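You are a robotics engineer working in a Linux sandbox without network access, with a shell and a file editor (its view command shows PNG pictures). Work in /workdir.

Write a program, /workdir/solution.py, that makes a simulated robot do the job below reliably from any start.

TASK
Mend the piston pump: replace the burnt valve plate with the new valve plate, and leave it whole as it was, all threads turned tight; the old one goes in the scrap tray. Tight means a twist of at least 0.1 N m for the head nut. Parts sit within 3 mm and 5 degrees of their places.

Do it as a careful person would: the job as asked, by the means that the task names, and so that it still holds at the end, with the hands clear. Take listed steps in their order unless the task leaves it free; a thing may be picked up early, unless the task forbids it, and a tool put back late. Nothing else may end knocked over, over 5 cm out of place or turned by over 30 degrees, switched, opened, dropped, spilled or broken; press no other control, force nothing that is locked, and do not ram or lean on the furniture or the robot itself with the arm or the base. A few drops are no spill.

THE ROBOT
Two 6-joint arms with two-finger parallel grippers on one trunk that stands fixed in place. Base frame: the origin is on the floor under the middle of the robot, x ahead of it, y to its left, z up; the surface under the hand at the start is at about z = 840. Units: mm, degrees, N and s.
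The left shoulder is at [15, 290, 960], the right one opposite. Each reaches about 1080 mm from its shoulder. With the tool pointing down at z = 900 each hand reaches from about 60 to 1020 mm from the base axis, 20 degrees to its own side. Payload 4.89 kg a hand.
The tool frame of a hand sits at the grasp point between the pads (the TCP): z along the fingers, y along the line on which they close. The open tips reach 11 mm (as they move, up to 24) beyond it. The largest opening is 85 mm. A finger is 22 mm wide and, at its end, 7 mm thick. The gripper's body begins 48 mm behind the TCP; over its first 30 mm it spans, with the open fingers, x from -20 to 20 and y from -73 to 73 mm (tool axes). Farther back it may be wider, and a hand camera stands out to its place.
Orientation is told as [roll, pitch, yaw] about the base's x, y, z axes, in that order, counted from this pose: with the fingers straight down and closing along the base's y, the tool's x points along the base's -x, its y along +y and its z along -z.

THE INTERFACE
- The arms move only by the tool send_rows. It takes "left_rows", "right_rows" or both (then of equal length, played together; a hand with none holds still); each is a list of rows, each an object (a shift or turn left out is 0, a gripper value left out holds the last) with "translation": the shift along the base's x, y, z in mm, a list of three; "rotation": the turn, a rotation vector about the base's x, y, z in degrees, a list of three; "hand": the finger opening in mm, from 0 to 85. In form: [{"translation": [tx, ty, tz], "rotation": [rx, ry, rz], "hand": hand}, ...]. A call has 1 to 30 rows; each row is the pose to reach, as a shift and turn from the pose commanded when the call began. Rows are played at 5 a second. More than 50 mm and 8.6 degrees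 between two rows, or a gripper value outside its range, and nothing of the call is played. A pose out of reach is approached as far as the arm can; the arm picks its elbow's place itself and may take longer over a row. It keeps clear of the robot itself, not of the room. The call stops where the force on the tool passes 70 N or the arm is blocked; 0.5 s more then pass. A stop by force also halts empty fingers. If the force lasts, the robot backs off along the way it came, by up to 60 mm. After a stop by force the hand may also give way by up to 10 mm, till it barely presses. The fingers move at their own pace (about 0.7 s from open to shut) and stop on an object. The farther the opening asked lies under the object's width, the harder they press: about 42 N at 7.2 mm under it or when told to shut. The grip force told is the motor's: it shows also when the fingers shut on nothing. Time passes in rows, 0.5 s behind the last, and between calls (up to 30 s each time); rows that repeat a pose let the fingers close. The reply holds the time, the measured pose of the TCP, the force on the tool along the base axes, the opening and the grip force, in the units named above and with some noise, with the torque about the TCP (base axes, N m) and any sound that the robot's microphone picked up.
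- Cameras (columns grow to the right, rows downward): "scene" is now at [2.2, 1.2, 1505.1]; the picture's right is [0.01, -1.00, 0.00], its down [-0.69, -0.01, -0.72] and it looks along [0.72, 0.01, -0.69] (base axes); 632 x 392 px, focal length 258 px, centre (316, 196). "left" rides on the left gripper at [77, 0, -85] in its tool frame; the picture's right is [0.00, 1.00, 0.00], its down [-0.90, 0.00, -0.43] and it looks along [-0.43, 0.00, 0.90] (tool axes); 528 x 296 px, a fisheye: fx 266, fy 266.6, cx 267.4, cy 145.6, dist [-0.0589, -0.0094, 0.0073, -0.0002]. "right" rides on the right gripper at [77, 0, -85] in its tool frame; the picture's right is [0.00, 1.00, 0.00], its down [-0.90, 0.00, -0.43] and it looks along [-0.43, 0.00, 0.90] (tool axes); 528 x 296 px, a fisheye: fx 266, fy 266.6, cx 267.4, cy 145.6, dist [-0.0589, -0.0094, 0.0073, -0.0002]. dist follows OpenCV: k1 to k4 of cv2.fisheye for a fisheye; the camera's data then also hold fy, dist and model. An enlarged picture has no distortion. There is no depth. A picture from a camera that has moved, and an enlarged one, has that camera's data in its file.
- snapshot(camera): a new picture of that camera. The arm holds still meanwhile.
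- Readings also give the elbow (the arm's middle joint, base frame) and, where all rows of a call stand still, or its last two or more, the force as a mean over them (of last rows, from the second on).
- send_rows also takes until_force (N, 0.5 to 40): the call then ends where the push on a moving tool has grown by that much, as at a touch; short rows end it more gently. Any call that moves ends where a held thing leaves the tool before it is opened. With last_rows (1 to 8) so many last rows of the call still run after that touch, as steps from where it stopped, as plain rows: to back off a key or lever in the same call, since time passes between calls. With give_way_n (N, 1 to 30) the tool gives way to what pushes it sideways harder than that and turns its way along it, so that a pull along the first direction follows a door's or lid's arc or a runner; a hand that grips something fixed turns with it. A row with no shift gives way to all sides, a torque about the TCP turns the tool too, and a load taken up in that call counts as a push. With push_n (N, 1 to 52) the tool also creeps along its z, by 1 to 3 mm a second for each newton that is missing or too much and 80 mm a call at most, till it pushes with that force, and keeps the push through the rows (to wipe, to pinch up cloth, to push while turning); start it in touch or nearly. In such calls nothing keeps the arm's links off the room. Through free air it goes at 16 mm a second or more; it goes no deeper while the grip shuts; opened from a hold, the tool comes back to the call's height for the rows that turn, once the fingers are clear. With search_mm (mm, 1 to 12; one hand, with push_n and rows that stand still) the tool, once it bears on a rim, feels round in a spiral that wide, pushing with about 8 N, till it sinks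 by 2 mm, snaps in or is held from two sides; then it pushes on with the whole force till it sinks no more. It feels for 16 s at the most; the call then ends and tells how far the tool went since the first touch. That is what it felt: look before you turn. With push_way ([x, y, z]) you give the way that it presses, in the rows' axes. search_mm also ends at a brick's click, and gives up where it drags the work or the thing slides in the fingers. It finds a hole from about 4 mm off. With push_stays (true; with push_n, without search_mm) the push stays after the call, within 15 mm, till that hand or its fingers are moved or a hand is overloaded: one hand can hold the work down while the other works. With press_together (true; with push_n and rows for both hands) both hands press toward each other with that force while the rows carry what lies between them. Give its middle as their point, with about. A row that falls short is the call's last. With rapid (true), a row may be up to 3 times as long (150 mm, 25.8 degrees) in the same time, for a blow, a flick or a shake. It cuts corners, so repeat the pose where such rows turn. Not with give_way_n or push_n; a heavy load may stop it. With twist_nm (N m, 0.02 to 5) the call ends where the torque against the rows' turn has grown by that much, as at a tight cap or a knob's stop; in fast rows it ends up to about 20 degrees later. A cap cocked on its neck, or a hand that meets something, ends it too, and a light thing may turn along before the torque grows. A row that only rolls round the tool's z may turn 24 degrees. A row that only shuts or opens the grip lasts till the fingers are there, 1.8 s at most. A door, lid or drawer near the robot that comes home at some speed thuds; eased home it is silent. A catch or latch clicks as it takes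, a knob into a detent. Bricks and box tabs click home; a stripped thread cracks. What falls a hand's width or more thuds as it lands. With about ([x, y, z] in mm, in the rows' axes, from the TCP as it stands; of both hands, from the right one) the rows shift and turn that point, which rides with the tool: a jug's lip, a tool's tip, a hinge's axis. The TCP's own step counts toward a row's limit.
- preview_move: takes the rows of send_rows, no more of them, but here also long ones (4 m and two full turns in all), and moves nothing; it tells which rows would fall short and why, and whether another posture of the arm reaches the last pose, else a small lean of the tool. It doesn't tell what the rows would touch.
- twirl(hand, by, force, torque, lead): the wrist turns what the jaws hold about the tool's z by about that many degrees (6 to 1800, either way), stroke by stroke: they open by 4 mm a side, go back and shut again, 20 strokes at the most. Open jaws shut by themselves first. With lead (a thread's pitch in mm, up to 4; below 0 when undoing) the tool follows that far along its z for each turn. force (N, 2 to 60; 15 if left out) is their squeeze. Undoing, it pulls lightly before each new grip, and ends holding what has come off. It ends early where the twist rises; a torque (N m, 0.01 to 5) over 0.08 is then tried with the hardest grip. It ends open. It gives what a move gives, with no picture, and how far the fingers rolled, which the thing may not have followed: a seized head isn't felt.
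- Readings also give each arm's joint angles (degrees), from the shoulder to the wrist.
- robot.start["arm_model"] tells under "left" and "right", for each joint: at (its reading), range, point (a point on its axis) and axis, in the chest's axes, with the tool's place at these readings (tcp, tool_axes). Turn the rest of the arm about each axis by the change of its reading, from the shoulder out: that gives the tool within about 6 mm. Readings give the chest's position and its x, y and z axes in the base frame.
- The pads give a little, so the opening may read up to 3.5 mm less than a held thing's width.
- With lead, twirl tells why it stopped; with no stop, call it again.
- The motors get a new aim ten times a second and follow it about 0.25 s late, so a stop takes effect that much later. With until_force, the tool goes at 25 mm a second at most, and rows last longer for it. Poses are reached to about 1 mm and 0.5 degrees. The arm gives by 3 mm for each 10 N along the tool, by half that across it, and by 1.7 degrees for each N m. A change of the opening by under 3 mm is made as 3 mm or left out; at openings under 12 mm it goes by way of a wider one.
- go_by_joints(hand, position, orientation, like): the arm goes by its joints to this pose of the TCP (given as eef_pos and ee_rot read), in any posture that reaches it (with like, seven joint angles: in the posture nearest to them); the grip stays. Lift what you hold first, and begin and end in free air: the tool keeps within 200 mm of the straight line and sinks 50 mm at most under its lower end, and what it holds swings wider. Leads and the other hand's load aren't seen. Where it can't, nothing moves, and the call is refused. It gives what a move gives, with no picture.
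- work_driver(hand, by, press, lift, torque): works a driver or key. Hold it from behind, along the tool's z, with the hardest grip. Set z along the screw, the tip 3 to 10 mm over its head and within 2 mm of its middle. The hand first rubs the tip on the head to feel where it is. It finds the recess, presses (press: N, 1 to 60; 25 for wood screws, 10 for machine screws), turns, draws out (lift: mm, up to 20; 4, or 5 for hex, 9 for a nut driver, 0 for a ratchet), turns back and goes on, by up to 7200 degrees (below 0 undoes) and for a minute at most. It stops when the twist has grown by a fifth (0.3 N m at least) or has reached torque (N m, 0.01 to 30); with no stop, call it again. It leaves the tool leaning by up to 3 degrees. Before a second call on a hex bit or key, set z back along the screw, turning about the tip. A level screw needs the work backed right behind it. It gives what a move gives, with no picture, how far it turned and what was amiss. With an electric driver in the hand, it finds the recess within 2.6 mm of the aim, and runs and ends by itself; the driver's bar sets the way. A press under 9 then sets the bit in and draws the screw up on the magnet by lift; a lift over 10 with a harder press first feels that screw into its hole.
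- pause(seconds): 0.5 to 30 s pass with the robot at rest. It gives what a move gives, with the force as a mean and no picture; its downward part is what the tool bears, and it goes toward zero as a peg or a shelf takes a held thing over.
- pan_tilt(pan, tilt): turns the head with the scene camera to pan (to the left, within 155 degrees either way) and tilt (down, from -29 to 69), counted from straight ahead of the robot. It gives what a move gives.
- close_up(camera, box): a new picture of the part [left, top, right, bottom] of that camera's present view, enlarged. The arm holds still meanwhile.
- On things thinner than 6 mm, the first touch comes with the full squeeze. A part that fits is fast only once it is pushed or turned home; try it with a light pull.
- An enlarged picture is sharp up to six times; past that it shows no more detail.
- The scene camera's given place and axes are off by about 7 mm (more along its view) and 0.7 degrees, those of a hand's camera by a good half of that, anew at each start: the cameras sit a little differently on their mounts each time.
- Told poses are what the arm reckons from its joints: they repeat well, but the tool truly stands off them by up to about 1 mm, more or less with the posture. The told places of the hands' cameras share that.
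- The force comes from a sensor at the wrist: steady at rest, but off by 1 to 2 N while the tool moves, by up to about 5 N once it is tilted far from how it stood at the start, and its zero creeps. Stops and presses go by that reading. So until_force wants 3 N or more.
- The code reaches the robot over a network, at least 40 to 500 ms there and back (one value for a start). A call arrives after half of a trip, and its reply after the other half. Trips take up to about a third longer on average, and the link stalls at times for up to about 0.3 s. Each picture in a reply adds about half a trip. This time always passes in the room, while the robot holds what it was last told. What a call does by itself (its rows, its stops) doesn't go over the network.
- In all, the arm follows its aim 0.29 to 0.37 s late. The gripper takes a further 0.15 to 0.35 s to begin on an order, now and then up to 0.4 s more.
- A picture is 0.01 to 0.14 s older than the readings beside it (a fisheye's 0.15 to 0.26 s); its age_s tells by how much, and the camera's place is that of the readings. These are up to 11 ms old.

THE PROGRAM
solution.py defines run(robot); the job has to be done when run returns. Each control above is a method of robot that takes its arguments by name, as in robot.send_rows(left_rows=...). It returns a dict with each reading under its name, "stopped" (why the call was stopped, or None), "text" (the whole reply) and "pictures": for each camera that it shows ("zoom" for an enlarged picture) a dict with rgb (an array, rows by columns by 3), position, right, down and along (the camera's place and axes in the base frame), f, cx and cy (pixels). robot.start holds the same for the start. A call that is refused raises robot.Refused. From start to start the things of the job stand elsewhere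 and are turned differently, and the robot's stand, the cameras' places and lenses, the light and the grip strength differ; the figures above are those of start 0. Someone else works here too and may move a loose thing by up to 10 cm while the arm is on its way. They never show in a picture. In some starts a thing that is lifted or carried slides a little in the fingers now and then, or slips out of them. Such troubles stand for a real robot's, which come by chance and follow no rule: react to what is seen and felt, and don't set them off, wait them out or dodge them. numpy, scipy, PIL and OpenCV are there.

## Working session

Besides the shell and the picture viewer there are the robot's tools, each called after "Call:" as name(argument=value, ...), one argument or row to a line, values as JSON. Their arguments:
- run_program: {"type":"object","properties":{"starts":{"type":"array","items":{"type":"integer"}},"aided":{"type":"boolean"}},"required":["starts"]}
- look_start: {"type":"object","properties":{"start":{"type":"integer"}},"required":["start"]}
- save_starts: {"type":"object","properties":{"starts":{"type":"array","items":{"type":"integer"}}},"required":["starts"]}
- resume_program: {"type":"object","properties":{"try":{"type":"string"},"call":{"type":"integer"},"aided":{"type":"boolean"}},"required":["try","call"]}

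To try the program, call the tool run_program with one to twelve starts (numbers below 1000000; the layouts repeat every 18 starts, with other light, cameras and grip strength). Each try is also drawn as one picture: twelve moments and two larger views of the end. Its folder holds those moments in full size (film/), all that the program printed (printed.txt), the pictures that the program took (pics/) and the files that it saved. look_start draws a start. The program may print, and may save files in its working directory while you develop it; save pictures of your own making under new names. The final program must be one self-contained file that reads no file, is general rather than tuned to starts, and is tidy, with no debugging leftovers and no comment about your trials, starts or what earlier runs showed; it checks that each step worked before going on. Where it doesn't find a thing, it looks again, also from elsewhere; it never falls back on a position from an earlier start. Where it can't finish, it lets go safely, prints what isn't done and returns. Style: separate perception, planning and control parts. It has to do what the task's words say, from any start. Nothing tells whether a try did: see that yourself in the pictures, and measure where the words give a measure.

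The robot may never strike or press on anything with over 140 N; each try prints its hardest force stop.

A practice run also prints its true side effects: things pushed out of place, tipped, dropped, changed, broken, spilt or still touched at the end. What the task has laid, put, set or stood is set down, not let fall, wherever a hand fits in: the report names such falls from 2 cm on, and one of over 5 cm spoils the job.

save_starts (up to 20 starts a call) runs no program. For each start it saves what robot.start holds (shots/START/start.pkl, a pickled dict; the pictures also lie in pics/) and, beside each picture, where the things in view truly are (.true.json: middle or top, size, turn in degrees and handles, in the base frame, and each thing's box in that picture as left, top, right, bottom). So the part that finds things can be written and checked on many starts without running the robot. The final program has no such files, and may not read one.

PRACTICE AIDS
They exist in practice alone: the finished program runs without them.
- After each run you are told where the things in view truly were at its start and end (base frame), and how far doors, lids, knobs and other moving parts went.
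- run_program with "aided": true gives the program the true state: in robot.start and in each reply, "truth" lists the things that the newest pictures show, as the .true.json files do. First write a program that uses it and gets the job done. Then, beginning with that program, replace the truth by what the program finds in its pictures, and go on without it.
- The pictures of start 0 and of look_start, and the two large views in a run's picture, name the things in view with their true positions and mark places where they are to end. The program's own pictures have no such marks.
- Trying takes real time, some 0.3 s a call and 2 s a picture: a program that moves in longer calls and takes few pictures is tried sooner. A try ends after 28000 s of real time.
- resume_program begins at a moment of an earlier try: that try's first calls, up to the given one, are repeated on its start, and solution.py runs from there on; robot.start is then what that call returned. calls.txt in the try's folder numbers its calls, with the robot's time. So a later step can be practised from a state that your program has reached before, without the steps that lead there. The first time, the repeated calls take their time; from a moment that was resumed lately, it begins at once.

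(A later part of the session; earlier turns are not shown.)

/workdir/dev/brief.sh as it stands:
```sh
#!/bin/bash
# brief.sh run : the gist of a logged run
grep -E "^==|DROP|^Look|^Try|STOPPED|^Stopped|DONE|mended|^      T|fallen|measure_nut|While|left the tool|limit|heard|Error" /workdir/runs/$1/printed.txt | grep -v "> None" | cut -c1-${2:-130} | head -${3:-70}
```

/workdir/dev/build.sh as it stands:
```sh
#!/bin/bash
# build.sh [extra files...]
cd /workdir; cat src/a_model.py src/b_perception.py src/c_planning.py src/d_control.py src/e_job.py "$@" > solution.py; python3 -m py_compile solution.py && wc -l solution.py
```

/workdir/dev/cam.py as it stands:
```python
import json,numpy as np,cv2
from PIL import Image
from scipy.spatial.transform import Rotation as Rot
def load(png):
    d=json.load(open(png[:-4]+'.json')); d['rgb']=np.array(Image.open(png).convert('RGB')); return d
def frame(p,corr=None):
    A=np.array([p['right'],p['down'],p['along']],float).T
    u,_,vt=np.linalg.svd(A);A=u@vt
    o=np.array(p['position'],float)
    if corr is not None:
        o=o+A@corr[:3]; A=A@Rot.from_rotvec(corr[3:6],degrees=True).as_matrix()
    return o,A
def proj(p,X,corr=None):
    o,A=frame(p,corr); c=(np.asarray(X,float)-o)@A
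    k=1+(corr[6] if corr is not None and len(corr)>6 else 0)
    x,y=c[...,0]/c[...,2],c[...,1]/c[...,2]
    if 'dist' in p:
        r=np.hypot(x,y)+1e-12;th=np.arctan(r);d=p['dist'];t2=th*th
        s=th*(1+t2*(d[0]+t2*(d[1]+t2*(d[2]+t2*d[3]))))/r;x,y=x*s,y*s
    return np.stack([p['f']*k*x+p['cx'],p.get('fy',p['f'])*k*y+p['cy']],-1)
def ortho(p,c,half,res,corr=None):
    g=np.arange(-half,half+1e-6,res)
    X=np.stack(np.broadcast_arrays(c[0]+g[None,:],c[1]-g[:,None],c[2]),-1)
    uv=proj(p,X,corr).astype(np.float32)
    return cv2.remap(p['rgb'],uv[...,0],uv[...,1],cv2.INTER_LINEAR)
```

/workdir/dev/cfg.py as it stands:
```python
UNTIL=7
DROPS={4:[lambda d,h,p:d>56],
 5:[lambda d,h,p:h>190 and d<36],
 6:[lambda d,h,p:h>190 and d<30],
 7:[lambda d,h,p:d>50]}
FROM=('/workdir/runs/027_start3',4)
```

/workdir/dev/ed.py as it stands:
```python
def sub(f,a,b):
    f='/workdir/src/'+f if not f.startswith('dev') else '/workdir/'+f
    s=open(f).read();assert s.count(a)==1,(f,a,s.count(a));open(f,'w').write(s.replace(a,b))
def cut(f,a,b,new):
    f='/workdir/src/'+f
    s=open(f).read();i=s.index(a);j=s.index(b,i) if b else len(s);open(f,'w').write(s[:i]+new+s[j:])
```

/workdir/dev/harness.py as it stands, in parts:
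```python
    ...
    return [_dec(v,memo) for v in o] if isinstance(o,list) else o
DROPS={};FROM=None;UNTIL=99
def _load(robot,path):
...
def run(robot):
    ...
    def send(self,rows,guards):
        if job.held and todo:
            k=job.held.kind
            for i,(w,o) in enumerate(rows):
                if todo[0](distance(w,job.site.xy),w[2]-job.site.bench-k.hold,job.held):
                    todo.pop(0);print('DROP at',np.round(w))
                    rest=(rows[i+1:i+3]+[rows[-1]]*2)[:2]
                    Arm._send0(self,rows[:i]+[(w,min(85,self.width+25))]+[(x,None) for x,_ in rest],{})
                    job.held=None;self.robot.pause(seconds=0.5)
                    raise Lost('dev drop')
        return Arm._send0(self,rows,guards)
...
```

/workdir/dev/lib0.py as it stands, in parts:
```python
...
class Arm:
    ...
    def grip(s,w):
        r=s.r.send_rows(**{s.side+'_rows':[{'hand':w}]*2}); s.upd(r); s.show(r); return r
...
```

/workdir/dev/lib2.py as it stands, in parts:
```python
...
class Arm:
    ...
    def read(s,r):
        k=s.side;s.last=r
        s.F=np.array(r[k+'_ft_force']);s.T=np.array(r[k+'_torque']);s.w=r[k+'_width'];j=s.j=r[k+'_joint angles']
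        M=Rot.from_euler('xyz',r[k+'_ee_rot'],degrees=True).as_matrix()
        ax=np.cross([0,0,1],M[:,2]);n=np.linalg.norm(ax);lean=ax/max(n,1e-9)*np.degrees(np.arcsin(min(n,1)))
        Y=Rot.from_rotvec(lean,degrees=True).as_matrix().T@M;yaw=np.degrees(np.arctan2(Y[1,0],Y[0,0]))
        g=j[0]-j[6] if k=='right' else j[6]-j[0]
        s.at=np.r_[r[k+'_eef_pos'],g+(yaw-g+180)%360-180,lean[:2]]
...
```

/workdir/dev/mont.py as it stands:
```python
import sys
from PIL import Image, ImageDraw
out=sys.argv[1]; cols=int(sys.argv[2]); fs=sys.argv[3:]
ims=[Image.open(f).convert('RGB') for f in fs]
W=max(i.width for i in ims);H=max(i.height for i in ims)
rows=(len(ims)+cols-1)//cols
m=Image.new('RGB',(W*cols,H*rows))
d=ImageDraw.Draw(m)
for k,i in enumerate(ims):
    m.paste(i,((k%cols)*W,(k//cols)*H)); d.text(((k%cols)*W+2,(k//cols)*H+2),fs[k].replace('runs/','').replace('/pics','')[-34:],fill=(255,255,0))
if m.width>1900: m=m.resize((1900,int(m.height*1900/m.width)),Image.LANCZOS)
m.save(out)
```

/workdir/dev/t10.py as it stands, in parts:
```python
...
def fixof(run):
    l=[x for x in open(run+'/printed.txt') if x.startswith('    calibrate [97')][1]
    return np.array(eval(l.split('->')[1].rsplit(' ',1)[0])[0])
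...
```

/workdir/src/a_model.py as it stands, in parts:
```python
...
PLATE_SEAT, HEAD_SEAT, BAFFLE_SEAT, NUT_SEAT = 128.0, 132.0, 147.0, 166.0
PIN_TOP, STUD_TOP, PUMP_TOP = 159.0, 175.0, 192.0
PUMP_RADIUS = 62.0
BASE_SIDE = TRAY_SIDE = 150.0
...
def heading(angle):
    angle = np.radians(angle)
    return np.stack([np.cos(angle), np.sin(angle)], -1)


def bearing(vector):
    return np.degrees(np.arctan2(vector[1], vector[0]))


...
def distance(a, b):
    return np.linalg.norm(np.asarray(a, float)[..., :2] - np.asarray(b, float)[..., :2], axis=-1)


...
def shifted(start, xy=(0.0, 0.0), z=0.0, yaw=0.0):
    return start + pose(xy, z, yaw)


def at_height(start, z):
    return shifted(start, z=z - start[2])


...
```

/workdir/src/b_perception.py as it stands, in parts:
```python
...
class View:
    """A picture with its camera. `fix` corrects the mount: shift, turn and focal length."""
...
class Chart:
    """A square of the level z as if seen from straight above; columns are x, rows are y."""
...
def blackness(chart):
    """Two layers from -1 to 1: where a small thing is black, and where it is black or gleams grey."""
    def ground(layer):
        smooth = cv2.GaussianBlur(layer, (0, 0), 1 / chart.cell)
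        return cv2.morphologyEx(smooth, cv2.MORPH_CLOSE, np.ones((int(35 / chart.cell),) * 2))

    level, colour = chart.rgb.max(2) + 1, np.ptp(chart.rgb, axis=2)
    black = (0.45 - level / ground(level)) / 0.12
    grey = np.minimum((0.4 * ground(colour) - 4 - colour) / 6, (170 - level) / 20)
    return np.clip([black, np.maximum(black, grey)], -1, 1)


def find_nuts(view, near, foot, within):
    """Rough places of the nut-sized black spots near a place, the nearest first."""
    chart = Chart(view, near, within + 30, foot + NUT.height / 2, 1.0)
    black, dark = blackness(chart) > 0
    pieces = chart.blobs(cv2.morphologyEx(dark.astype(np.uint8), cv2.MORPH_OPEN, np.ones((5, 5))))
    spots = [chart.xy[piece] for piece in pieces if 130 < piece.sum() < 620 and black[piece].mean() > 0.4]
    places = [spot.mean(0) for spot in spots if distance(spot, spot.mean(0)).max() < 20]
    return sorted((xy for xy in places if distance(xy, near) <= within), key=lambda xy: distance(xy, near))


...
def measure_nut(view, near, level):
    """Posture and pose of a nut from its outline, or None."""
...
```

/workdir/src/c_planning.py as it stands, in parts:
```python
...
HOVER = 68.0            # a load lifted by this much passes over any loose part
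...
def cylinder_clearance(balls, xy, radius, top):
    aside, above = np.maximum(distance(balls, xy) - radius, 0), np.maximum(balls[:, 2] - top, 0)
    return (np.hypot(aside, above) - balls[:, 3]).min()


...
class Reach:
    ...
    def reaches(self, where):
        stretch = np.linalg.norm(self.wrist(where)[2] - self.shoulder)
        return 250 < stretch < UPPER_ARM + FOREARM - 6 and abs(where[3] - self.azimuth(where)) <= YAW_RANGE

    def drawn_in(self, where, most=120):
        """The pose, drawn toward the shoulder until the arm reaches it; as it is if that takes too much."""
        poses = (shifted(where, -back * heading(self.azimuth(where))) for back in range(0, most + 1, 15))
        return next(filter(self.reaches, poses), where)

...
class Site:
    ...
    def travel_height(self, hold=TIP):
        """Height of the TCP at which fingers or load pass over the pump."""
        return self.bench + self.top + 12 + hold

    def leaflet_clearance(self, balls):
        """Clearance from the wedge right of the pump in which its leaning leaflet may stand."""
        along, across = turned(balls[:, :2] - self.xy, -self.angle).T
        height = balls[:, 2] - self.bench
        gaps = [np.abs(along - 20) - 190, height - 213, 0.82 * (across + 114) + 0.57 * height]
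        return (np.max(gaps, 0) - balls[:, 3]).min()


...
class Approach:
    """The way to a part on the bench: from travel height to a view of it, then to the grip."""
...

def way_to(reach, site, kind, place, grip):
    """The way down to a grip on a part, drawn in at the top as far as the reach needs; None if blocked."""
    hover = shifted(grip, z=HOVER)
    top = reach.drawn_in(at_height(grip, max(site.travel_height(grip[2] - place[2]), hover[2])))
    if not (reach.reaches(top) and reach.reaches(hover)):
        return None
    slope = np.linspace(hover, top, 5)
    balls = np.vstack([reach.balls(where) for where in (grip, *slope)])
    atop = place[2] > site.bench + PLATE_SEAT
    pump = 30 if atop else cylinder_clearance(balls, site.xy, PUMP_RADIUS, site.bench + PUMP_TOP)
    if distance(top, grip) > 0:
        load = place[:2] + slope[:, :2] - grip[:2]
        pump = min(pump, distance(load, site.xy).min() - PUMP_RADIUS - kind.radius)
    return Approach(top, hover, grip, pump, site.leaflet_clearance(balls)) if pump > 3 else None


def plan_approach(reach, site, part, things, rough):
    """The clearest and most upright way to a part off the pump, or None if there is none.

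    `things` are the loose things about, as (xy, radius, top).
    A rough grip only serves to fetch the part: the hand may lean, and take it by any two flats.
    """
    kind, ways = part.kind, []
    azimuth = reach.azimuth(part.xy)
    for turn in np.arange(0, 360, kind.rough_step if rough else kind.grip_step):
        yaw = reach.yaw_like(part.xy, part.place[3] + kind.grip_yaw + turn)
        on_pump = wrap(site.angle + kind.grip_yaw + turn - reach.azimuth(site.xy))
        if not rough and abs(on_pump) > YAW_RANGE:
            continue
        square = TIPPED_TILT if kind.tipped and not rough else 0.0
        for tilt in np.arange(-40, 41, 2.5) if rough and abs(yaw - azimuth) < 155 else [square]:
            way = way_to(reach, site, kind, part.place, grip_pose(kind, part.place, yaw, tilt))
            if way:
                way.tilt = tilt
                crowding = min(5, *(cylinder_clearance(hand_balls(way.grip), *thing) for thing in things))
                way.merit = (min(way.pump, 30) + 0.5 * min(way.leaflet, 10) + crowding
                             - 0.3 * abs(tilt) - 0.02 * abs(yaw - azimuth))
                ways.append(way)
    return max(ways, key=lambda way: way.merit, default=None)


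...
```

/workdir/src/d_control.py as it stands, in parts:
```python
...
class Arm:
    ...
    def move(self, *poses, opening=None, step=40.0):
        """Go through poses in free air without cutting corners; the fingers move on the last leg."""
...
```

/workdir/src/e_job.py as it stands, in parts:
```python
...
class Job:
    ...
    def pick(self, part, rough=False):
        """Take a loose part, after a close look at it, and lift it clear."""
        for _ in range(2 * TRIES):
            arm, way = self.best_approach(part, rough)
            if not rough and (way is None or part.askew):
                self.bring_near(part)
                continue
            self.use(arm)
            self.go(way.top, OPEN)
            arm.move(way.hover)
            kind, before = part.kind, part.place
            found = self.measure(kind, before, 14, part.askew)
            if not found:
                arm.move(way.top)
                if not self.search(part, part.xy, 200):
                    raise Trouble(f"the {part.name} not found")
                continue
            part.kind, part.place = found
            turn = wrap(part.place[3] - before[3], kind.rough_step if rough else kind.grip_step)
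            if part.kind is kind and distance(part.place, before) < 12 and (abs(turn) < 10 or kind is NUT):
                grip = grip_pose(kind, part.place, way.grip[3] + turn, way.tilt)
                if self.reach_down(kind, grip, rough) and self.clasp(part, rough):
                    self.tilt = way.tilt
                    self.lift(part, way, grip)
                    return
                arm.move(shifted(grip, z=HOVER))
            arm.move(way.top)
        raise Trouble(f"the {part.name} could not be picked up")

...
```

```bash
cd /workdir; dev/brief.sh 034_start3; grep -B1 -E "find_nuts \[\[6[89].*, 14\]" runs/034_start3/printed.txt | grep -E "^[0-9]" | cut -c1-30; ls runs/034_start3/pics | grep png | tr '\n' ' '; python3 dev/mont.py /tmp/m.png 5 runs/034_start3/pics/*_zoom.png && python3 -c "
from PIL import Image
i=Image.open('/tmp/m.png');i.resize((i.width*6//10,i.height*6//10)).save('/tmp/m.png')"
```

```text
== 4 take off the head nut after call 0
DROP at [ 680. -144. 1078.   15.    0.    0.]
14 147.8 r move<travel<go 17 [627.9, -193.8, 1077.3] [0.1, -0.1, 15.3] F [-0.3, 0.3, 0.4] Tz 0.0 w 38.3 0  {'heard': 'thud'} real 
Looking for the head nut: dev drop.
STOPPED the head nut not found
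19 close_up close_up<measure<s
20 close_up close_up<measure<s
24 close_up close_up<measure<s
25 close_up close_up<measure<s
31 close_up close_up<measure<s
34 close_up close_up<measure<s
39 close_up close_up<measure<s
45 close_up close_up<measure<s
037_zoom.png 066_right.png 067_zoom.png 068_zoom.png 069_zoom.png 072_right.png 073_zoom.png 074_zoom.png 075_zoom.png 076_zoom.png 079_right.png 080_zoom.png 081_zoom.png 083_right.png 084_zoom.png 085_zoom.png 089_right.png 090_zoom.png 091_zoom.png 092_zoom.png 096_right.png 097_zoom.png 098_zoom.png 
```

View /tmp/m.png

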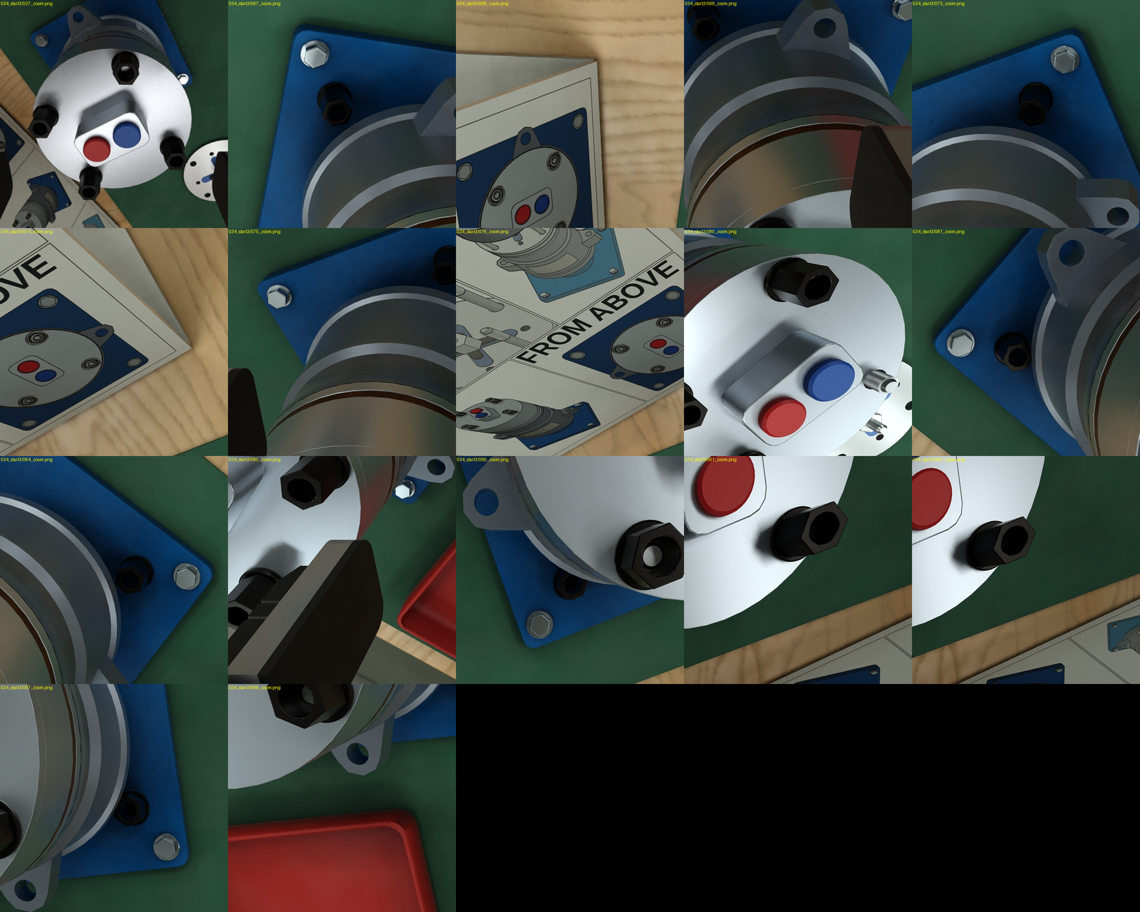

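```bash
cd /workdir && cat > dev/t11.py <<'E'
import sys;sys.path.insert(0,'/workdir/dev')
from t10 import *
from PIL import Image
fix=fixof('/workdir/runs/027_start3');rows=[[],[],[]]
for run,n,c,z in [('034',n,(687,-145),852.6) for n in (67,73,81,84,97)]+[('033',182,(847,-47),842.6),('033',187,(847,-47),842.6),('033',189,(625,-229),840.6)]:
    v=View(load('/workdir/runs/%s_start3/pics/%03d_zoom.png'%(run,n)),fix)
    ch=Chart(v,c,26,z+9,0.2);b=blackness(ch)
    rows[0].append(np.clip(ch.rgb*3,0,255).astype(np.uint8))
    for i in (0,1): rows[i+1].append(np.dstack([(b[i]*127+128).astype(np.uint8)]*3))
    print(n,ch.rgb[120:140,120:140].mean((0,1)),[ch.rgb[y-3:y+3,x-3:x+3].mean((0,1)).round().tolist() for y,x in ((60,130),(200,130),(130,60),(130,200))],measure_nut(v,c,z))
Image.fromarray(np.vstack([np.hstack(r) for r in rows])).resize((1600,600)).save('/tmp/m.png')
E
python3 dev/t11.py
```

```text
67 [3.7 4.5 5.5] [[15.0, 57.0, 98.0], [2.0, 17.0, 35.0], [4.0, 29.0, 56.0], [8.0, 25.0, 46.0]] None
73 [4.  4.2 4.8] [[7.0, 43.0, 79.0], [2.0, 17.0, 34.0], [5.0, 34.0, 64.0], [4.0, 17.0, 34.0]] None
81 [4.3 5.7 7.9] [[17.0, 52.0, 89.0], [14.0, 21.0, 30.0], [9.0, 37.0, 67.0], [12.0, 31.0, 52.0]] (Kind(height=18, radius=8.5, seat=166.0, hold=33, width=12.9, opening=26, grip_yaw=0, grip_step=60, rough_step=60, room=24, circles=(), tipped=0.0), array([ 686.2, -142. ,  852.6,   -9.8,    0. ,    0. ]))
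84 [4.  4.5 4.7] [[6.0, 43.0, 81.0], [2.0, 15.0, 30.0], [7.0, 42.0, 77.0], [3.0, 13.0, 26.0]] None
97 [2.2 2.5 2.4] [[6.0, 43.0, 81.0], [122.0, 131.0, 137.0], [7.0, 40.0, 73.0], [3.0, 15.0, 28.0]] (Kind(height=18, radius=8.5, seat=166.0, hold=33, width=12.9, opening=26, grip_yaw=0, grip_step=60, rough_step=60, room=24, circles=(), tipped=0.0), array([ 688.3, -143.4,  852.6,   -5.9,    0. ,    0. ]))
182 [15.9 15.8 13.6] [[36.0, 67.0, 49.0], [36.0, 67.0, 50.0], [8.0, 19.0, 13.0], [44.0, 79.0, 59.0]] (Kind(height=18, radius=8.5, seat=166.0, hold=27.3, width=14.3, opening=32, grip_yaw=0, grip_step=360, rough_step=180, room=70, circles=(), tipped=94), array([844.3, -45.7, 842.6,  51.5,   0. ,   0. ]))
187 [18.2 17.6 15.4] [[27.0, 51.0, 38.0], [15.0, 29.0, 21.0], [16.0, 34.0, 24.0], [32.0, 60.0, 44.0]] (Kind(height=18, radius=8.5, seat=166.0, hold=27.3, width=14.3, opening=32, grip_yaw=0, grip_step=360, rough_step=180, room=70, circles=(), tipped=94), array([844.9, -43.6, 842.6, 413.4,   0. ,   0. ]))
189 [43.1 40.9 37.2] [[157.0, 135.0, 101.0], [149.0, 126.0, 92.0], [104.0, 81.0, 49.0], [164.0, 144.0, 112.0]] (Kind(height=18, radius=8.5, seat=166.0, hold=27.3, width=14.3, opening=32, grip_yaw=0, grip_step=360, rough_step=180, room=70, circles=(), tipped=94), array([ 624.8, -227.3,  840.6,  389.1,    0. ,    0. ]))
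```

View /tmp/m.png

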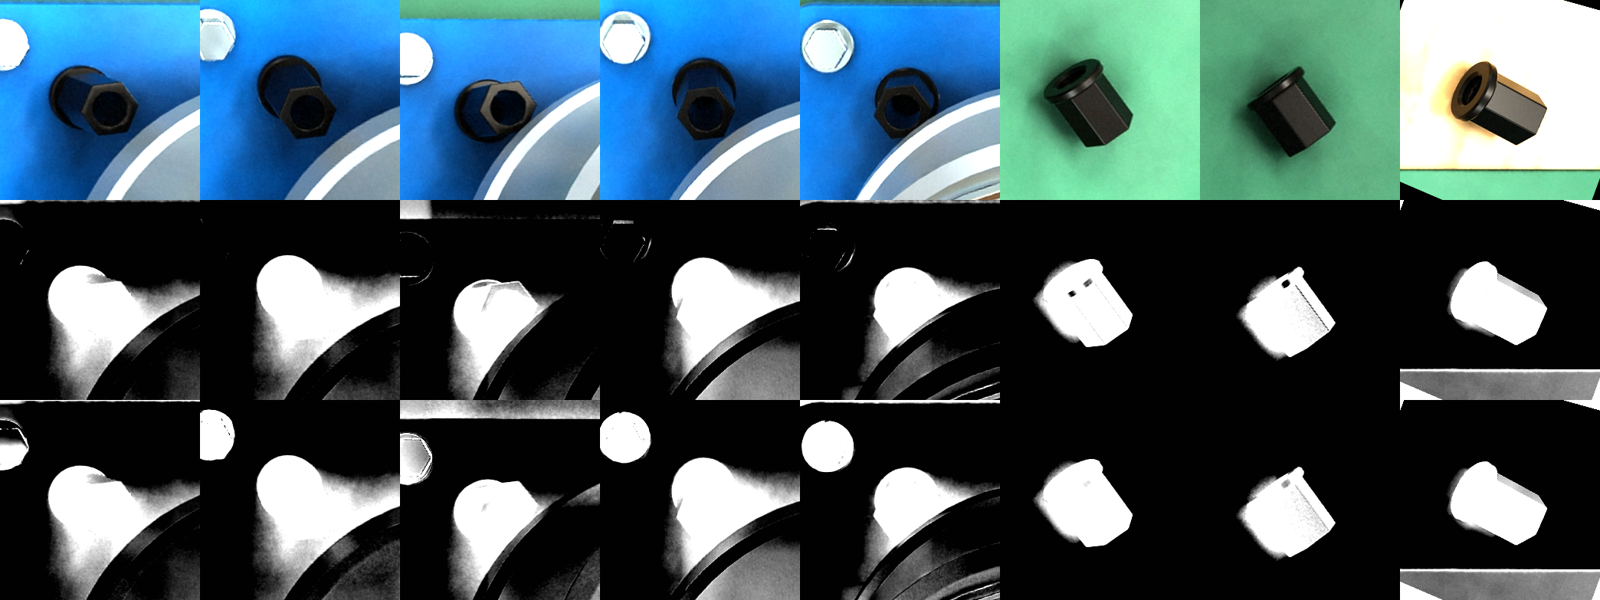

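```bash
cd /workdir && python3 - <<'E'
import sys; sys.path.insert(0,'/workdir/dev')
from ed import *
sub('b_perception.py','''    black = (0.45 - level / ground(level)) / 0.12
''','''    cool = level - chart.rgb[..., 0]        # shadows on mat and base keep their tint
    black = np.minimum((0.45 - level / ground(level)) / 0.12, (8 + 0.15 * level - cool) / 5)
''')
E
cat src/a_model.py src/b_perception.py > dev/per.py; sed -i 's/,measure_nut(v,c,z))/,(lambda r:r and (r[0].tipped,r[1]))(measure_nut(v,c,z)))/; s/,ch.rgb\[120:140.*(130,200))\],/,/' dev/t11.py; python3 dev/t11.py; python3 dev/t10.py | awk '{print $1,$2,$(NF-3),$(NF-2),$(NF-1)}' | cut -c12- | paste - - | column -t
```

```text
67 (0.0, array([ 685.9, -144.1,  852.6,   71.6,    0. ,    0. ]))
73 (0.0, array([ 686.3, -145.3,  852.6,   51.9,    0. ,    0. ]))
81 None
84 None
97 None
182 (94, array([844.4, -45.6, 842.6,  52.7,   0. ,   0. ]))
187 (94, array([844.7, -43.5, 842.6, 414.5,   0. ,   0. ]))
189 (94, array([ 624.8, -227.3,  840.6,  389.1,    0. ,    0. ]))bash: column: command not found
```

View /tmp/m.png

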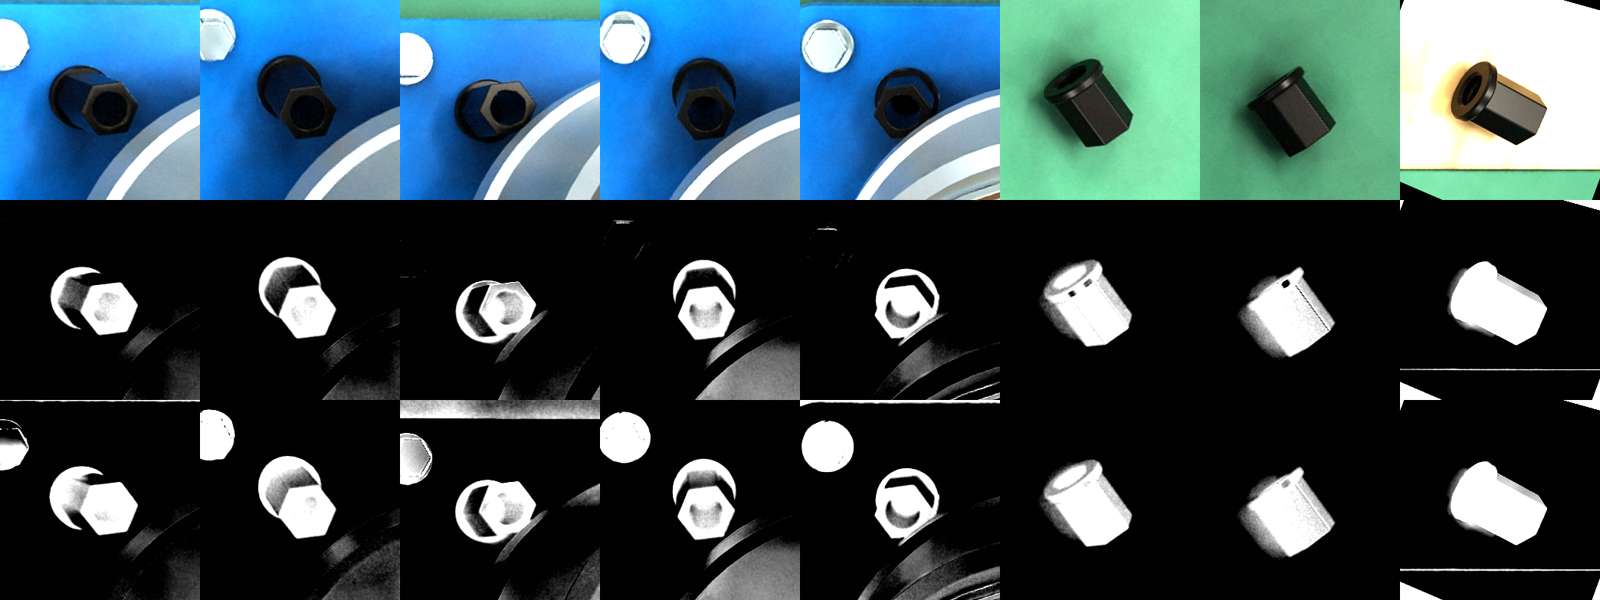

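```bash
cd /workdir && python3 - <<'E'
import sys; sys.path.insert(0,'/workdir/dev')
from ed import *
cut('b_perception.py','    def ground(layer)','def find_nuts','''    def closed(layer, span):
        smooth = cv2.GaussianBlur(layer, (0, 0), span / 35 / chart.cell)
        return cv2.morphologyEx(smooth, cv2.MORPH_CLOSE, np.ones((int(span / chart.cell),) * 2))

    level, colour = chart.rgb.max(2) + 1, np.ptp(chart.rgb, axis=2)
    untinted = closed((9 + chart.rgb[..., 0] - 0.85 * level) / 5, 4)      # shadows on mat and base keep their tint
    black = np.minimum((0.45 - level / closed(level, 35)) / 0.12, untinted)
    grey = np.minimum((0.4 * closed(colour, 35) - 4 - colour) / 6, (170 - level) / 20)
    return np.clip([black, np.maximum(black, grey)], -1, 1)


''')
E
cat src/a_model.py src/b_perception.py > dev/per.py; python3 dev/t11.py; python3 dev/t10.py | sed 's/array.*\])) \[/[/; s/_start.*pics//' | paste - -
```

```text
67 (0.0, array([ 686. , -144. ,  852.6,   42.9,    0. ,    0. ]))
73 (0.0, array([ 686.8, -144.9,  852.6,   50.5,    0. ,    0. ]))
81 (0.0, array([ 686.6, -142.1,  852.6,   45.6,    0. ,    0. ]))
84 (0.0, array([ 688.6, -144.2,  852.6,   58.3,    0. ,    0. ]))
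97 (0.0, array([ 688.5, -143.2,  852.6,   43. ,    0. ,    0. ]))
182 (94, array([844.5, -45.6, 842.6,  52.3,   0. ,   0. ]))
187 (94, array([844.8, -43.5, 842.6, 414.3,   0. ,   0. ]))
189 (94, array([ 624.8, -227.3,  840.6,  389.1,    0. ,    0. ]))
033/176_zoom.png (94, [ 83.9 100.   82.2] 0.2s	033/178_zoom.png (94, [ 75.  100.   76.7] 0.2s
033/180_zoom.png (94, [ 80.2 100.   83.1] 0.2s	033/182_zoom.png (94, [ 85.5 100.   85.9] 0.2s
033/185_zoom.png (94, [ 85.2 100.   83. ] 0.2s	033/187_zoom.png (94, [ 85.6 100.   89.1] 0.2s
033/189_zoom.png (94, [ 90.2 100.   82.6] 0.2s	033/191_zoom.png (94, [ 69.3 100.   75.1] 0.2s
033/193_zoom.png (94, [ 80.5 100.   86.2] 0.2s	033/196_zoom.png (94, [ 92.2 100.   84. ] 0.2s
023/056_zoom.png (0.0, [100.   79.3  86.6] 0.2s	023/060_zoom.png (0.0, [100.   60.5  91.1] 0.2s
023/064_zoom.png (0.0, [100.   81.8  87.6] 0.2s	023/072_zoom.png (0.0, [100.   82.   87.5] 0.2s
023/080_zoom.png (0.0, [100.   82.   87.7] 0.2s	023/088_zoom.png (0.0, [100.   81.6  87.5] 0.2s
023/155_zoom.png (0.0, [100.   77.3  84.7] 0.2s	023/138_zoom.png (0.0, [100.   62.   92.4] 0.2s
023/142_zoom.png (0.0, [100.   83.1  88.3] 0.2s	021/225_zoom.png (0.0, [100.   81.3  88.3] 0.2s
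021/270_zoom.png (0.0, [100.   81.1  88.7] 0.2s	021/313_zoom.png (0.0, [100.   80.9  88.9] 0.2s
021/352_zoom.png (0.0, [100.   81.3  88.6] 0.2s	021/213_zoom.png (0.0, [100.   82.4  87.1] 0.2s
021/257_zoom.png (0.0, [100.   82.5  87.6] 0.2s	021/298_zoom.png (0.0, [100.   82.   87.1] 0.2s
021/341_zoom.png (0.0, [100.   81.2  87.4] 0.2s	019/216_zoom.png (0.0, [100.   82.7  88.4] 0.2s
019/262_zoom.png (0.0, [100.   83.7  86.9] 0.2s	019/306_zoom.png (0.0, [100.   83.   86.8] 0.2s
019/348_zoom.png (0.0, [100.   83.9  86.9] 0.2s	
```

View /tmp/m.png

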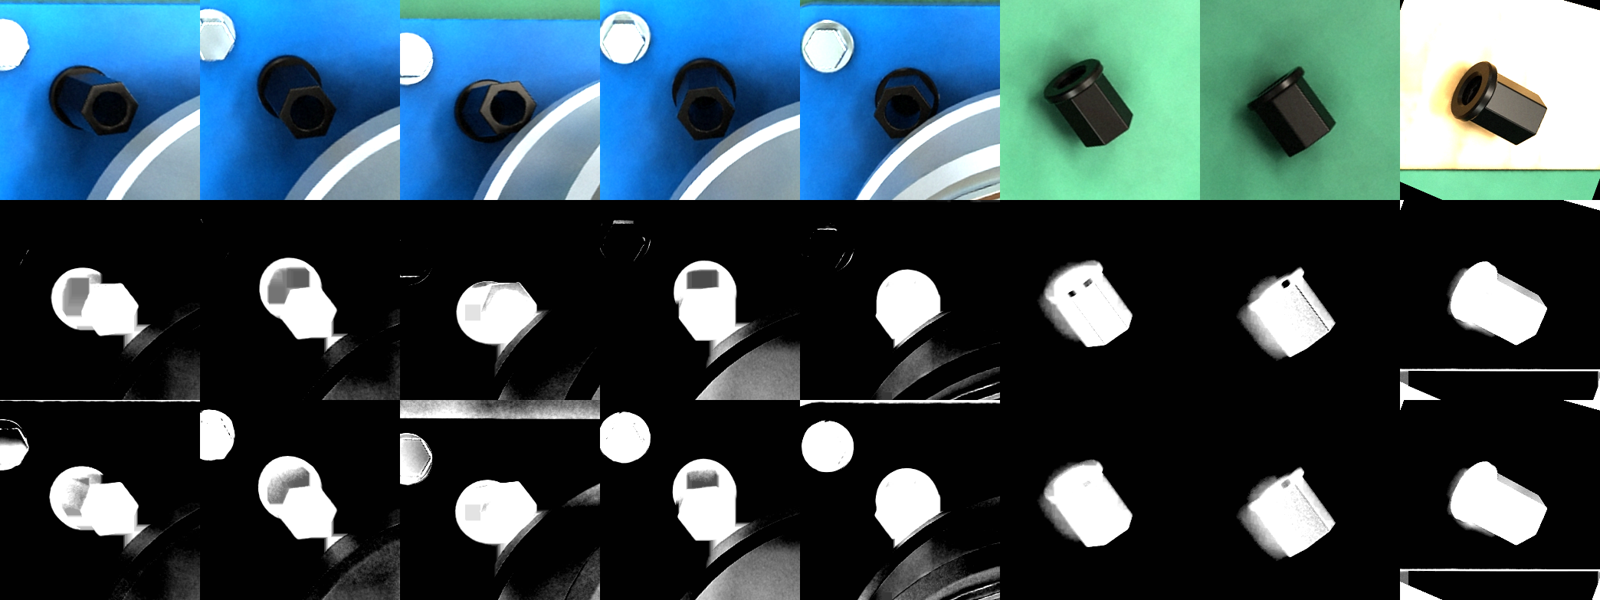

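```bash
cd /workdir && python3 - <<'E'
import sys; sys.path.insert(0,'/workdir/dev')
from ed import *
cut('c_planning.py','def way_to','def plan_approach','''def way_to(reach, site, kind, place, grip):
    """The way down to a grip on a part, wide of the pump and drawn in as far as the reach needs; None if blocked."""
    atop = place[2] > site.bench + PLATE_SEAT
    wide = 0 if atop else max(0, LUG_RADIUS + kind.radius - distance(place, site.xy))
    hover = shifted(grip, wide * heading(bearing(place[:2] - site.xy)), HOVER)
    top = reach.drawn_in(at_height(hover, max(site.travel_height(grip[2] - place[2]), hover[2])))
    if not (reach.reaches(top) and reach.reaches(hover)):
        return None
    slope = np.linspace(hover, top, 5)
    balls = np.vstack([reach.balls(where) for where in (grip, *slope)])
    pump = 30 if atop else cylinder_clearance(balls, site.xy, PUMP_RADIUS, site.bench + PUMP_TOP)
    if distance(top, hover) > 0:
        load = place[:2] + slope[:, :2] - grip[:2]
        pump = min(pump, distance(load, site.xy).min() - PUMP_RADIUS - kind.radius)
    return Approach(top, hover, grip, pump, site.leaflet_clearance(balls)) if pump > 3 else None


''')
sub('a_model.py','PUMP_RADIUS = 62.0','PUMP_RADIUS, LUG_RADIUS = 62.0, 78.0')
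sub('e_job.py','arm.move(shifted(grip, z=HOVER))','arm.move(way.hover)')
E
dev/build.sh dev/log.py dev/harness.py dev/cfg.py; python3 dev/t6.py | tr -d ' ' | cut -c1-14 | tr '\n' ' '
```

```text
1589 solution.py
0r7620329['|', 1l-42531136['| 2r581524-1['|' 3l-282534123[' 4l-441842138[' 5r158-102253[' 6l-712250161[' 7l-301539131[' 8l-63232200['| 9l-212239133[' 10l-501533106[ 11l-44403298[' 12l-6240119166 13l1410169138[ 14l-41833131[' 15r76152926['| 16l-572067163[ 17l-381861140[ 
```

Call:
resume_program(
  try="027_start3",
  call=27,
  aided=true,
)

```text
start 3: the program ran to its end; ended at 646 s after 152 calls; force stops 0; side effects: none; picture: runs/035_start3/film.png
truly, at the start (base frame, mm): valve plate middle [941.0, -49.0, 857.0], turned 92.0 degrees; pad head middle [725.0, -100.0, 1000.0], turned 180.0 degrees; head nut middle [697.0, -134.0, 1015.0], turned 180.0 degrees; head nut middle [753.0, -134.0, 1015.0], turned 180.0 degrees; head nut middle [759.0, -72.0, 1015.0], turned 180.0 degrees; head nut middle [691.0, -72.0, 1015.0], turned 180.0 degrees; burnt valve plate middle [725.0, -100.0, 983.0], turned 180.0 degrees; scrap top [542.0, -25.0, 846.0], turned 180.0 degrees; vice jaw middle [260.0, -90.0, 910.0], slid to 0.0 (shut 0.0, open 80.0); scrap tray middle [542.0, -25.0, 856.0], turned 180.0 degrees; vice screw bar middle [185.0, -90.0, 886.0], turned to 0.0 degrees (shut 0.0, open 200.0)
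truly, at the end (base frame, mm): valve plate middle [941.0, -49.0, 857.0], turned 92.0 degrees; pad head middle [725.0, -100.0, 1000.0], turned 180.0 degrees; head nut middle [365.0, -270.0, 849.0], turned -104.0 degrees; head nut middle [424.0, -250.0, 849.0], turned -105.0 degrees; head nut middle [370.0, -444.0, 849.0], turned 15.0 degrees; head nut middle [414.0, -489.0, 849.0], turned -105.0 degrees; burnt valve plate middle [725.0, -100.0, 983.0], turned 180.0 degrees; scrap top [542.0, -25.0, 846.0], turned 180.0 degrees
truly, parts that move: vice jaw slides from 0 (shut) to 80 (open) mm: 0 at the start, 0 to 0 on the way, 0 at the end; vice screw bar turns from 0 (shut) to 200 (open) degrees: 0 at the start, 0 to 0 on the way, 0 at the end; spare ring pliers grip turns from 0 (shut) to 9 (open) degrees: -0 at the start, -0 to -0 on the way, -0 at the end; left carton flap turns from 0 (shut) to 190 (open) degrees: 100 at the start, 100 to 100 on the way, 100 at the end
1.0 r move<lay<park 10 [578.4, -262.1, 904.4] [0.0, -32.0, 105.2] F [-0.3, 1.1, 2.0] Tz -0.02 w 14.8 26   real 772
137 603.6 r feel<lay<park 10 [578.6, -261.8, 874.3] [0.0, -32.0, 105.2] F [-0.4, 1.3, 2.6] Tz -0.03 w 14.8 26 TOUCH  real 776
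138 605.6 r release<lay<park 3 [578.4, -261.8, 901.8] [0.0, -31.9, 105.1] F [-0.2, 1.5, 1.1] Tz -0.04 w 36.7 0   real 778
139 608.0 r move<lay<park 7 [578.4, -261.9, 1073.1] [0.0, -31.9, 105.1] F [-0.5, 0.8, 1.1] Tz -0.06 w 36.7 0   real 780
140 613.7 r move<travel<go 23 [575.1, -248.9, 1077.8] [0.1, 0.1, -74.7] F [-0.2, -0.3, 0.2] Tz -0.03 w 85.1 0   real 785
141 615.5 r move<pick<pick_upright 4 [574.1, -249.2, 942.0] [0.1, 0.1, -74.7] F [0.4, 0.2, 0.2] Tz 0.0 w 85.1 0   real 787
142 close_up close_up<measure<pick {'camera': 'right', 'box': [220, 91, 302, 173]} real 788
    find_nuts [[574.84, -249.17], 840.6, 14] -> [[575.26, -255.73]] 0.0s
    measure_nut [[575.26, -255.73], 840.6] -> ['K0', [575.38, -256.02, 840.6, 13.6, 0.0, 0.0]] 0.2s
143 620.1 r feel<reach_down<pick 14 [575.6, -256.3, 873.4] [0.2, 0.0, -46.4] F [-0.5, -0.1, 0.5] Tz 0.0 w 26.5 0   real 792
144 621.9 r fingers<clasp<pick 1 [575.4, -256.2, 873.4] [0.2, 0.0, -46.4] F [0.0, -0.1, 0.8] Tz 0.0 w 12.8 26   real 794
145 623.5 r move<lift<pick 3 [575.4, -256.4, 898.3] [0.2, 0.0, -46.4] F [-0.1, 0.6, -0.6] Tz -0.03 w 12.8 26   real 796
146 626.9 r move<lift<pick 12 [616.5, -205.8, 1077.7] [-0.1, 0.0, -46.5] F [0.0, 0.3, -0.7] Tz -0.01 w 12.8 26   real 802
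147 630.6 r move<travel<go 12 [603.5, -160.1, 1077.1] [-0.1, -0.1, 15.3] F [0.6, 0.2, -0.4] Tz -0.01 w 12.8 26   real 808
148 634.5 r move<lay<park 15 [424.8, -249.4, 909.9] [-0.2, -0.1, 15.3] F [-0.2, -0.6, 0.2] Tz -0.01 w 12.8 26   real 815
149 637.4 r feel<lay<park 10 [424.7, -249.4, 872.8] [-0.1, -0.1, 15.3] F [0.7, -0.3, 0.8] Tz 0.0 w 12.8 26 TOUCH  real 819
150 639.3 r release<lay<park 3 [424.5, -249.5, 894.6] [-0.1, -0.1, 15.3] F [0.4, 0.2, -0.2] Tz -0.03 w 27.2 0   real 822
151 641.9 r move<lay<park 8 [425.1, -248.9, 1078.0] [-0.2, -0.1, 15.3] F [0.7, -0.3, -0.4] Tz -0.02 w 27.2 0   real 824
      T ['head nut', [365.0, -270.0, 849.0], -104.0, 0, [840.0, 858.0]]
      T ['head nut', [424.0, -250.0, 849.0], -105.0, 0, [840.0, 858.0]]
      T ['head nut', [370.0, -444.0, 849.0], 15.0, 0, [840.0, 858.0]]
      T ['head nut', [414.0, -489.0, 849.0], -105.0, 0, [840.0, 858.0]]
DONE
152 646.2 r move<travel<rest 16 [359.4, -479.6, 1290.1] [0.2, -0.1, -37.1] F [0.3, 0.4, -1.0] Tz -0.02 w 27.2 0   real 828
```

```bash
cd /workdir && grep -E "^==|DROP|^Look|^Try|measure_nut|clasp|feel<lay|feel<reach" runs/035_start3/printed.txt | sed 's/ F \[.*Tz [-0-9.]*//; s/real.*//; s/, 0.0, 0.0\]\]//' | cut -c1-120
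```

```text
== 4 take off the head nut after call 0
4 73.2 r fingers<clasp<undo 1 [758.4, -71.3, 1043.9] [-0.1, -0.1, -119.8] w 12.8 25   
DROP at [ 680. -144. 1078.   15.    0.    0.]
Looking for the head nut: dev drop.
    measure_nut [[690.15, -80.5], 1006.6] -> None 0.3s
    measure_nut [[749.47, -128.17], 852.6] -> None 0.2s
    measure_nut [[711.22, -89.03], 1006.6] -> None 0.2s
    measure_nut [[474.65, -367.27], 840.6] -> ['K94', [475.14, -366.91, 840.6, 51.33 0.2s
    measure_nut [[475.06, -370.36], 840.6] -> ['K94', [475.41, -369.62, 840.6, 409.71 0.2s
31 177.0 r feel<reach_down<pick 15 [475.9, -369.6, 867.6] [-0.1, 0.2, 49.8] w 52.0 0   
32 179.0 r fingers<clasp<pick 1 [475.9, -369.6, 867.7] [-0.1, 0.2, 49.8] w 15.7 25   
37 194.0 r feel<lay<park 10 [594.9, -249.3, 867.8] [-0.1, -0.2, 105.4] w 15.7 26 TOUCH  
    measure_nut [[594.09, -249.59], 840.6] -> ['K94', [594.0, -249.44, 840.6, 464.71 0.2s
43 207.4 r feel<reach_down<pick 15 [590.2, -233.9, 868.1] [0.0, 40.1, 104.6] w 32.4 0   
44 209.3 r fingers<clasp<pick 1 [590.2, -233.9, 868.2] [0.1, 40.1, 104.6] w 14.8 26   
49 222.8 r feel<lay<park 10 [578.1, -262.0, 873.6] [0.1, -32.0, 105.2] w 14.8 25 TOUCH  
    measure_nut [[575.93, -252.6], 840.6] -> ['K0', [575.94, -253.25, 840.6, 86.46 0.2s
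55 239.4 r feel<reach_down<pick 14 [575.5, -253.3, 873.5] [-0.2, 0.0, -93.4] w 26.5 0   
56 241.0 r fingers<clasp<pick 1 [576.7, -253.5, 873.5] [-0.2, 0.0, -93.4] w 13.1 26   
61 267.0 r feel<lay<park 10 [370.3, -444.2, 873.1] [-0.1, 0.0, 15.1] w 12.8 26 TOUCH  
== 5 take off the head nut after call 63
66 282.0 r fingers<clasp<undo 1 [696.5, -133.6, 1043.7] [0.1, 0.2, -119.6] w 12.8 26   
78 360.9 r feel<lay<park 10 [365.4, -269.4, 869.4] [0.0, 0.1, 15.5] w 12.8 26 TOUCH  
== 6 take off the head nut after call 80
83 375.4 r fingers<clasp<undo 1 [691.2, -71.2, 1043.8] [0.0, 0.1, -119.8] w 12.8 26   
95 454.0 r feel<lay<park 10 [414.9, -489.3, 869.8] [0.1, 0.0, 15.4] w 12.8 26 TOUCH  
== 7 take off the head nut after call 97
100 469.7 r fingers<clasp<undo 1 [753.6, -133.1, 1044.1] [0.0, 0.0, -120.0] w 12.8 26   
DROP at [ 678. -146. 1078.   15.    0.    0.]
Looking for the head nut: dev drop.
    measure_nut [[678.94, -219.26], 840.6] -> ['K94', [678.52, -219.62, 840.6, 188.49 0.2s
    measure_nut [[682.29, -220.44], 840.6] -> ['K94', [680.63, -220.6, 840.6, 187.73 0.3s
119 554.6 r feel<reach_down<pick 15 [667.5, -222.7, 869.1] [-0.3, -32.5, 7.8] w 52.0 0   
120 556.5 r fingers<clasp<pick 1 [667.5, -222.7, 869.3] [-0.3, -32.5, 7.8] w 12.8 26   
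125 570.4 r feel<lay<park 10 [591.2, -256.4, 868.9] [-0.1, -32.5, -74.6] w 12.8 26 TOUCH  
    measure_nut [[590.21, -269.58], 840.6] -> ['K94', [590.29, -269.3, 840.6, 104.02 0.2s
131 588.1 r feel<reach_down<pick 15 [586.4, -254.1, 867.8] [0.1, 40.0, 104.1] w 31.7 0   
132 590.0 r fingers<clasp<pick 1 [586.4, -254.1, 867.9] [0.1, 40.0, 104.1] w 14.8 26   
137 603.6 r feel<lay<park 10 [578.6, -261.8, 874.3] [0.0, -32.0, 105.2] w 14.8 26 TOUCH  
    measure_nut [[575.26, -255.73], 840.6] -> ['K0', [575.38, -256.02, 840.6, 13.6 0.2s
143 620.1 r feel<reach_down<pick 14 [575.6, -256.3, 873.4] [0.2, 0.0, -46.4] w 26.5 0   
144 621.9 r fingers<clasp<pick 1 [575.4, -256.2, 873.4] [0.2, 0.0, -46.4] w 12.8 26   
149 637.4 r feel<lay<park 10 [424.7, -249.4, 872.8] [-0.1, -0.1, 15.3] w 12.8 26 TOUCH  
```

```bash
cd /workdir && cat > dev/cfg.py <<'E'
UNTIL=17
DROPS={8:[lambda d,h,p:d>90],
 9:[lambda d,h,p:h>200],
 11:[lambda d,h,p:d>90],
 13:[lambda d,h,p:d<15 and h>195],
 14:[lambda d,h,p:d<30 and h>195],
 16:[lambda d,h,p:distance(_W[0],p.home)<2 and h<198],
}
FROM=('/workdir/runs/027_start3',8)
E
python3 - <<'E'
s=open('/workdir/dev/harness.py').read()
s=s.replace("                if todo[0](","                _W[:]=[w]\n                if todo[0](").replace("DROPS={};","_W=[];DROPS={};")
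open('/workdir/dev/harness.py','w').write(s)
E
dev/build.sh dev/log.py dev/harness.py dev/cfg.py
```

```text
1593 solution.py
```

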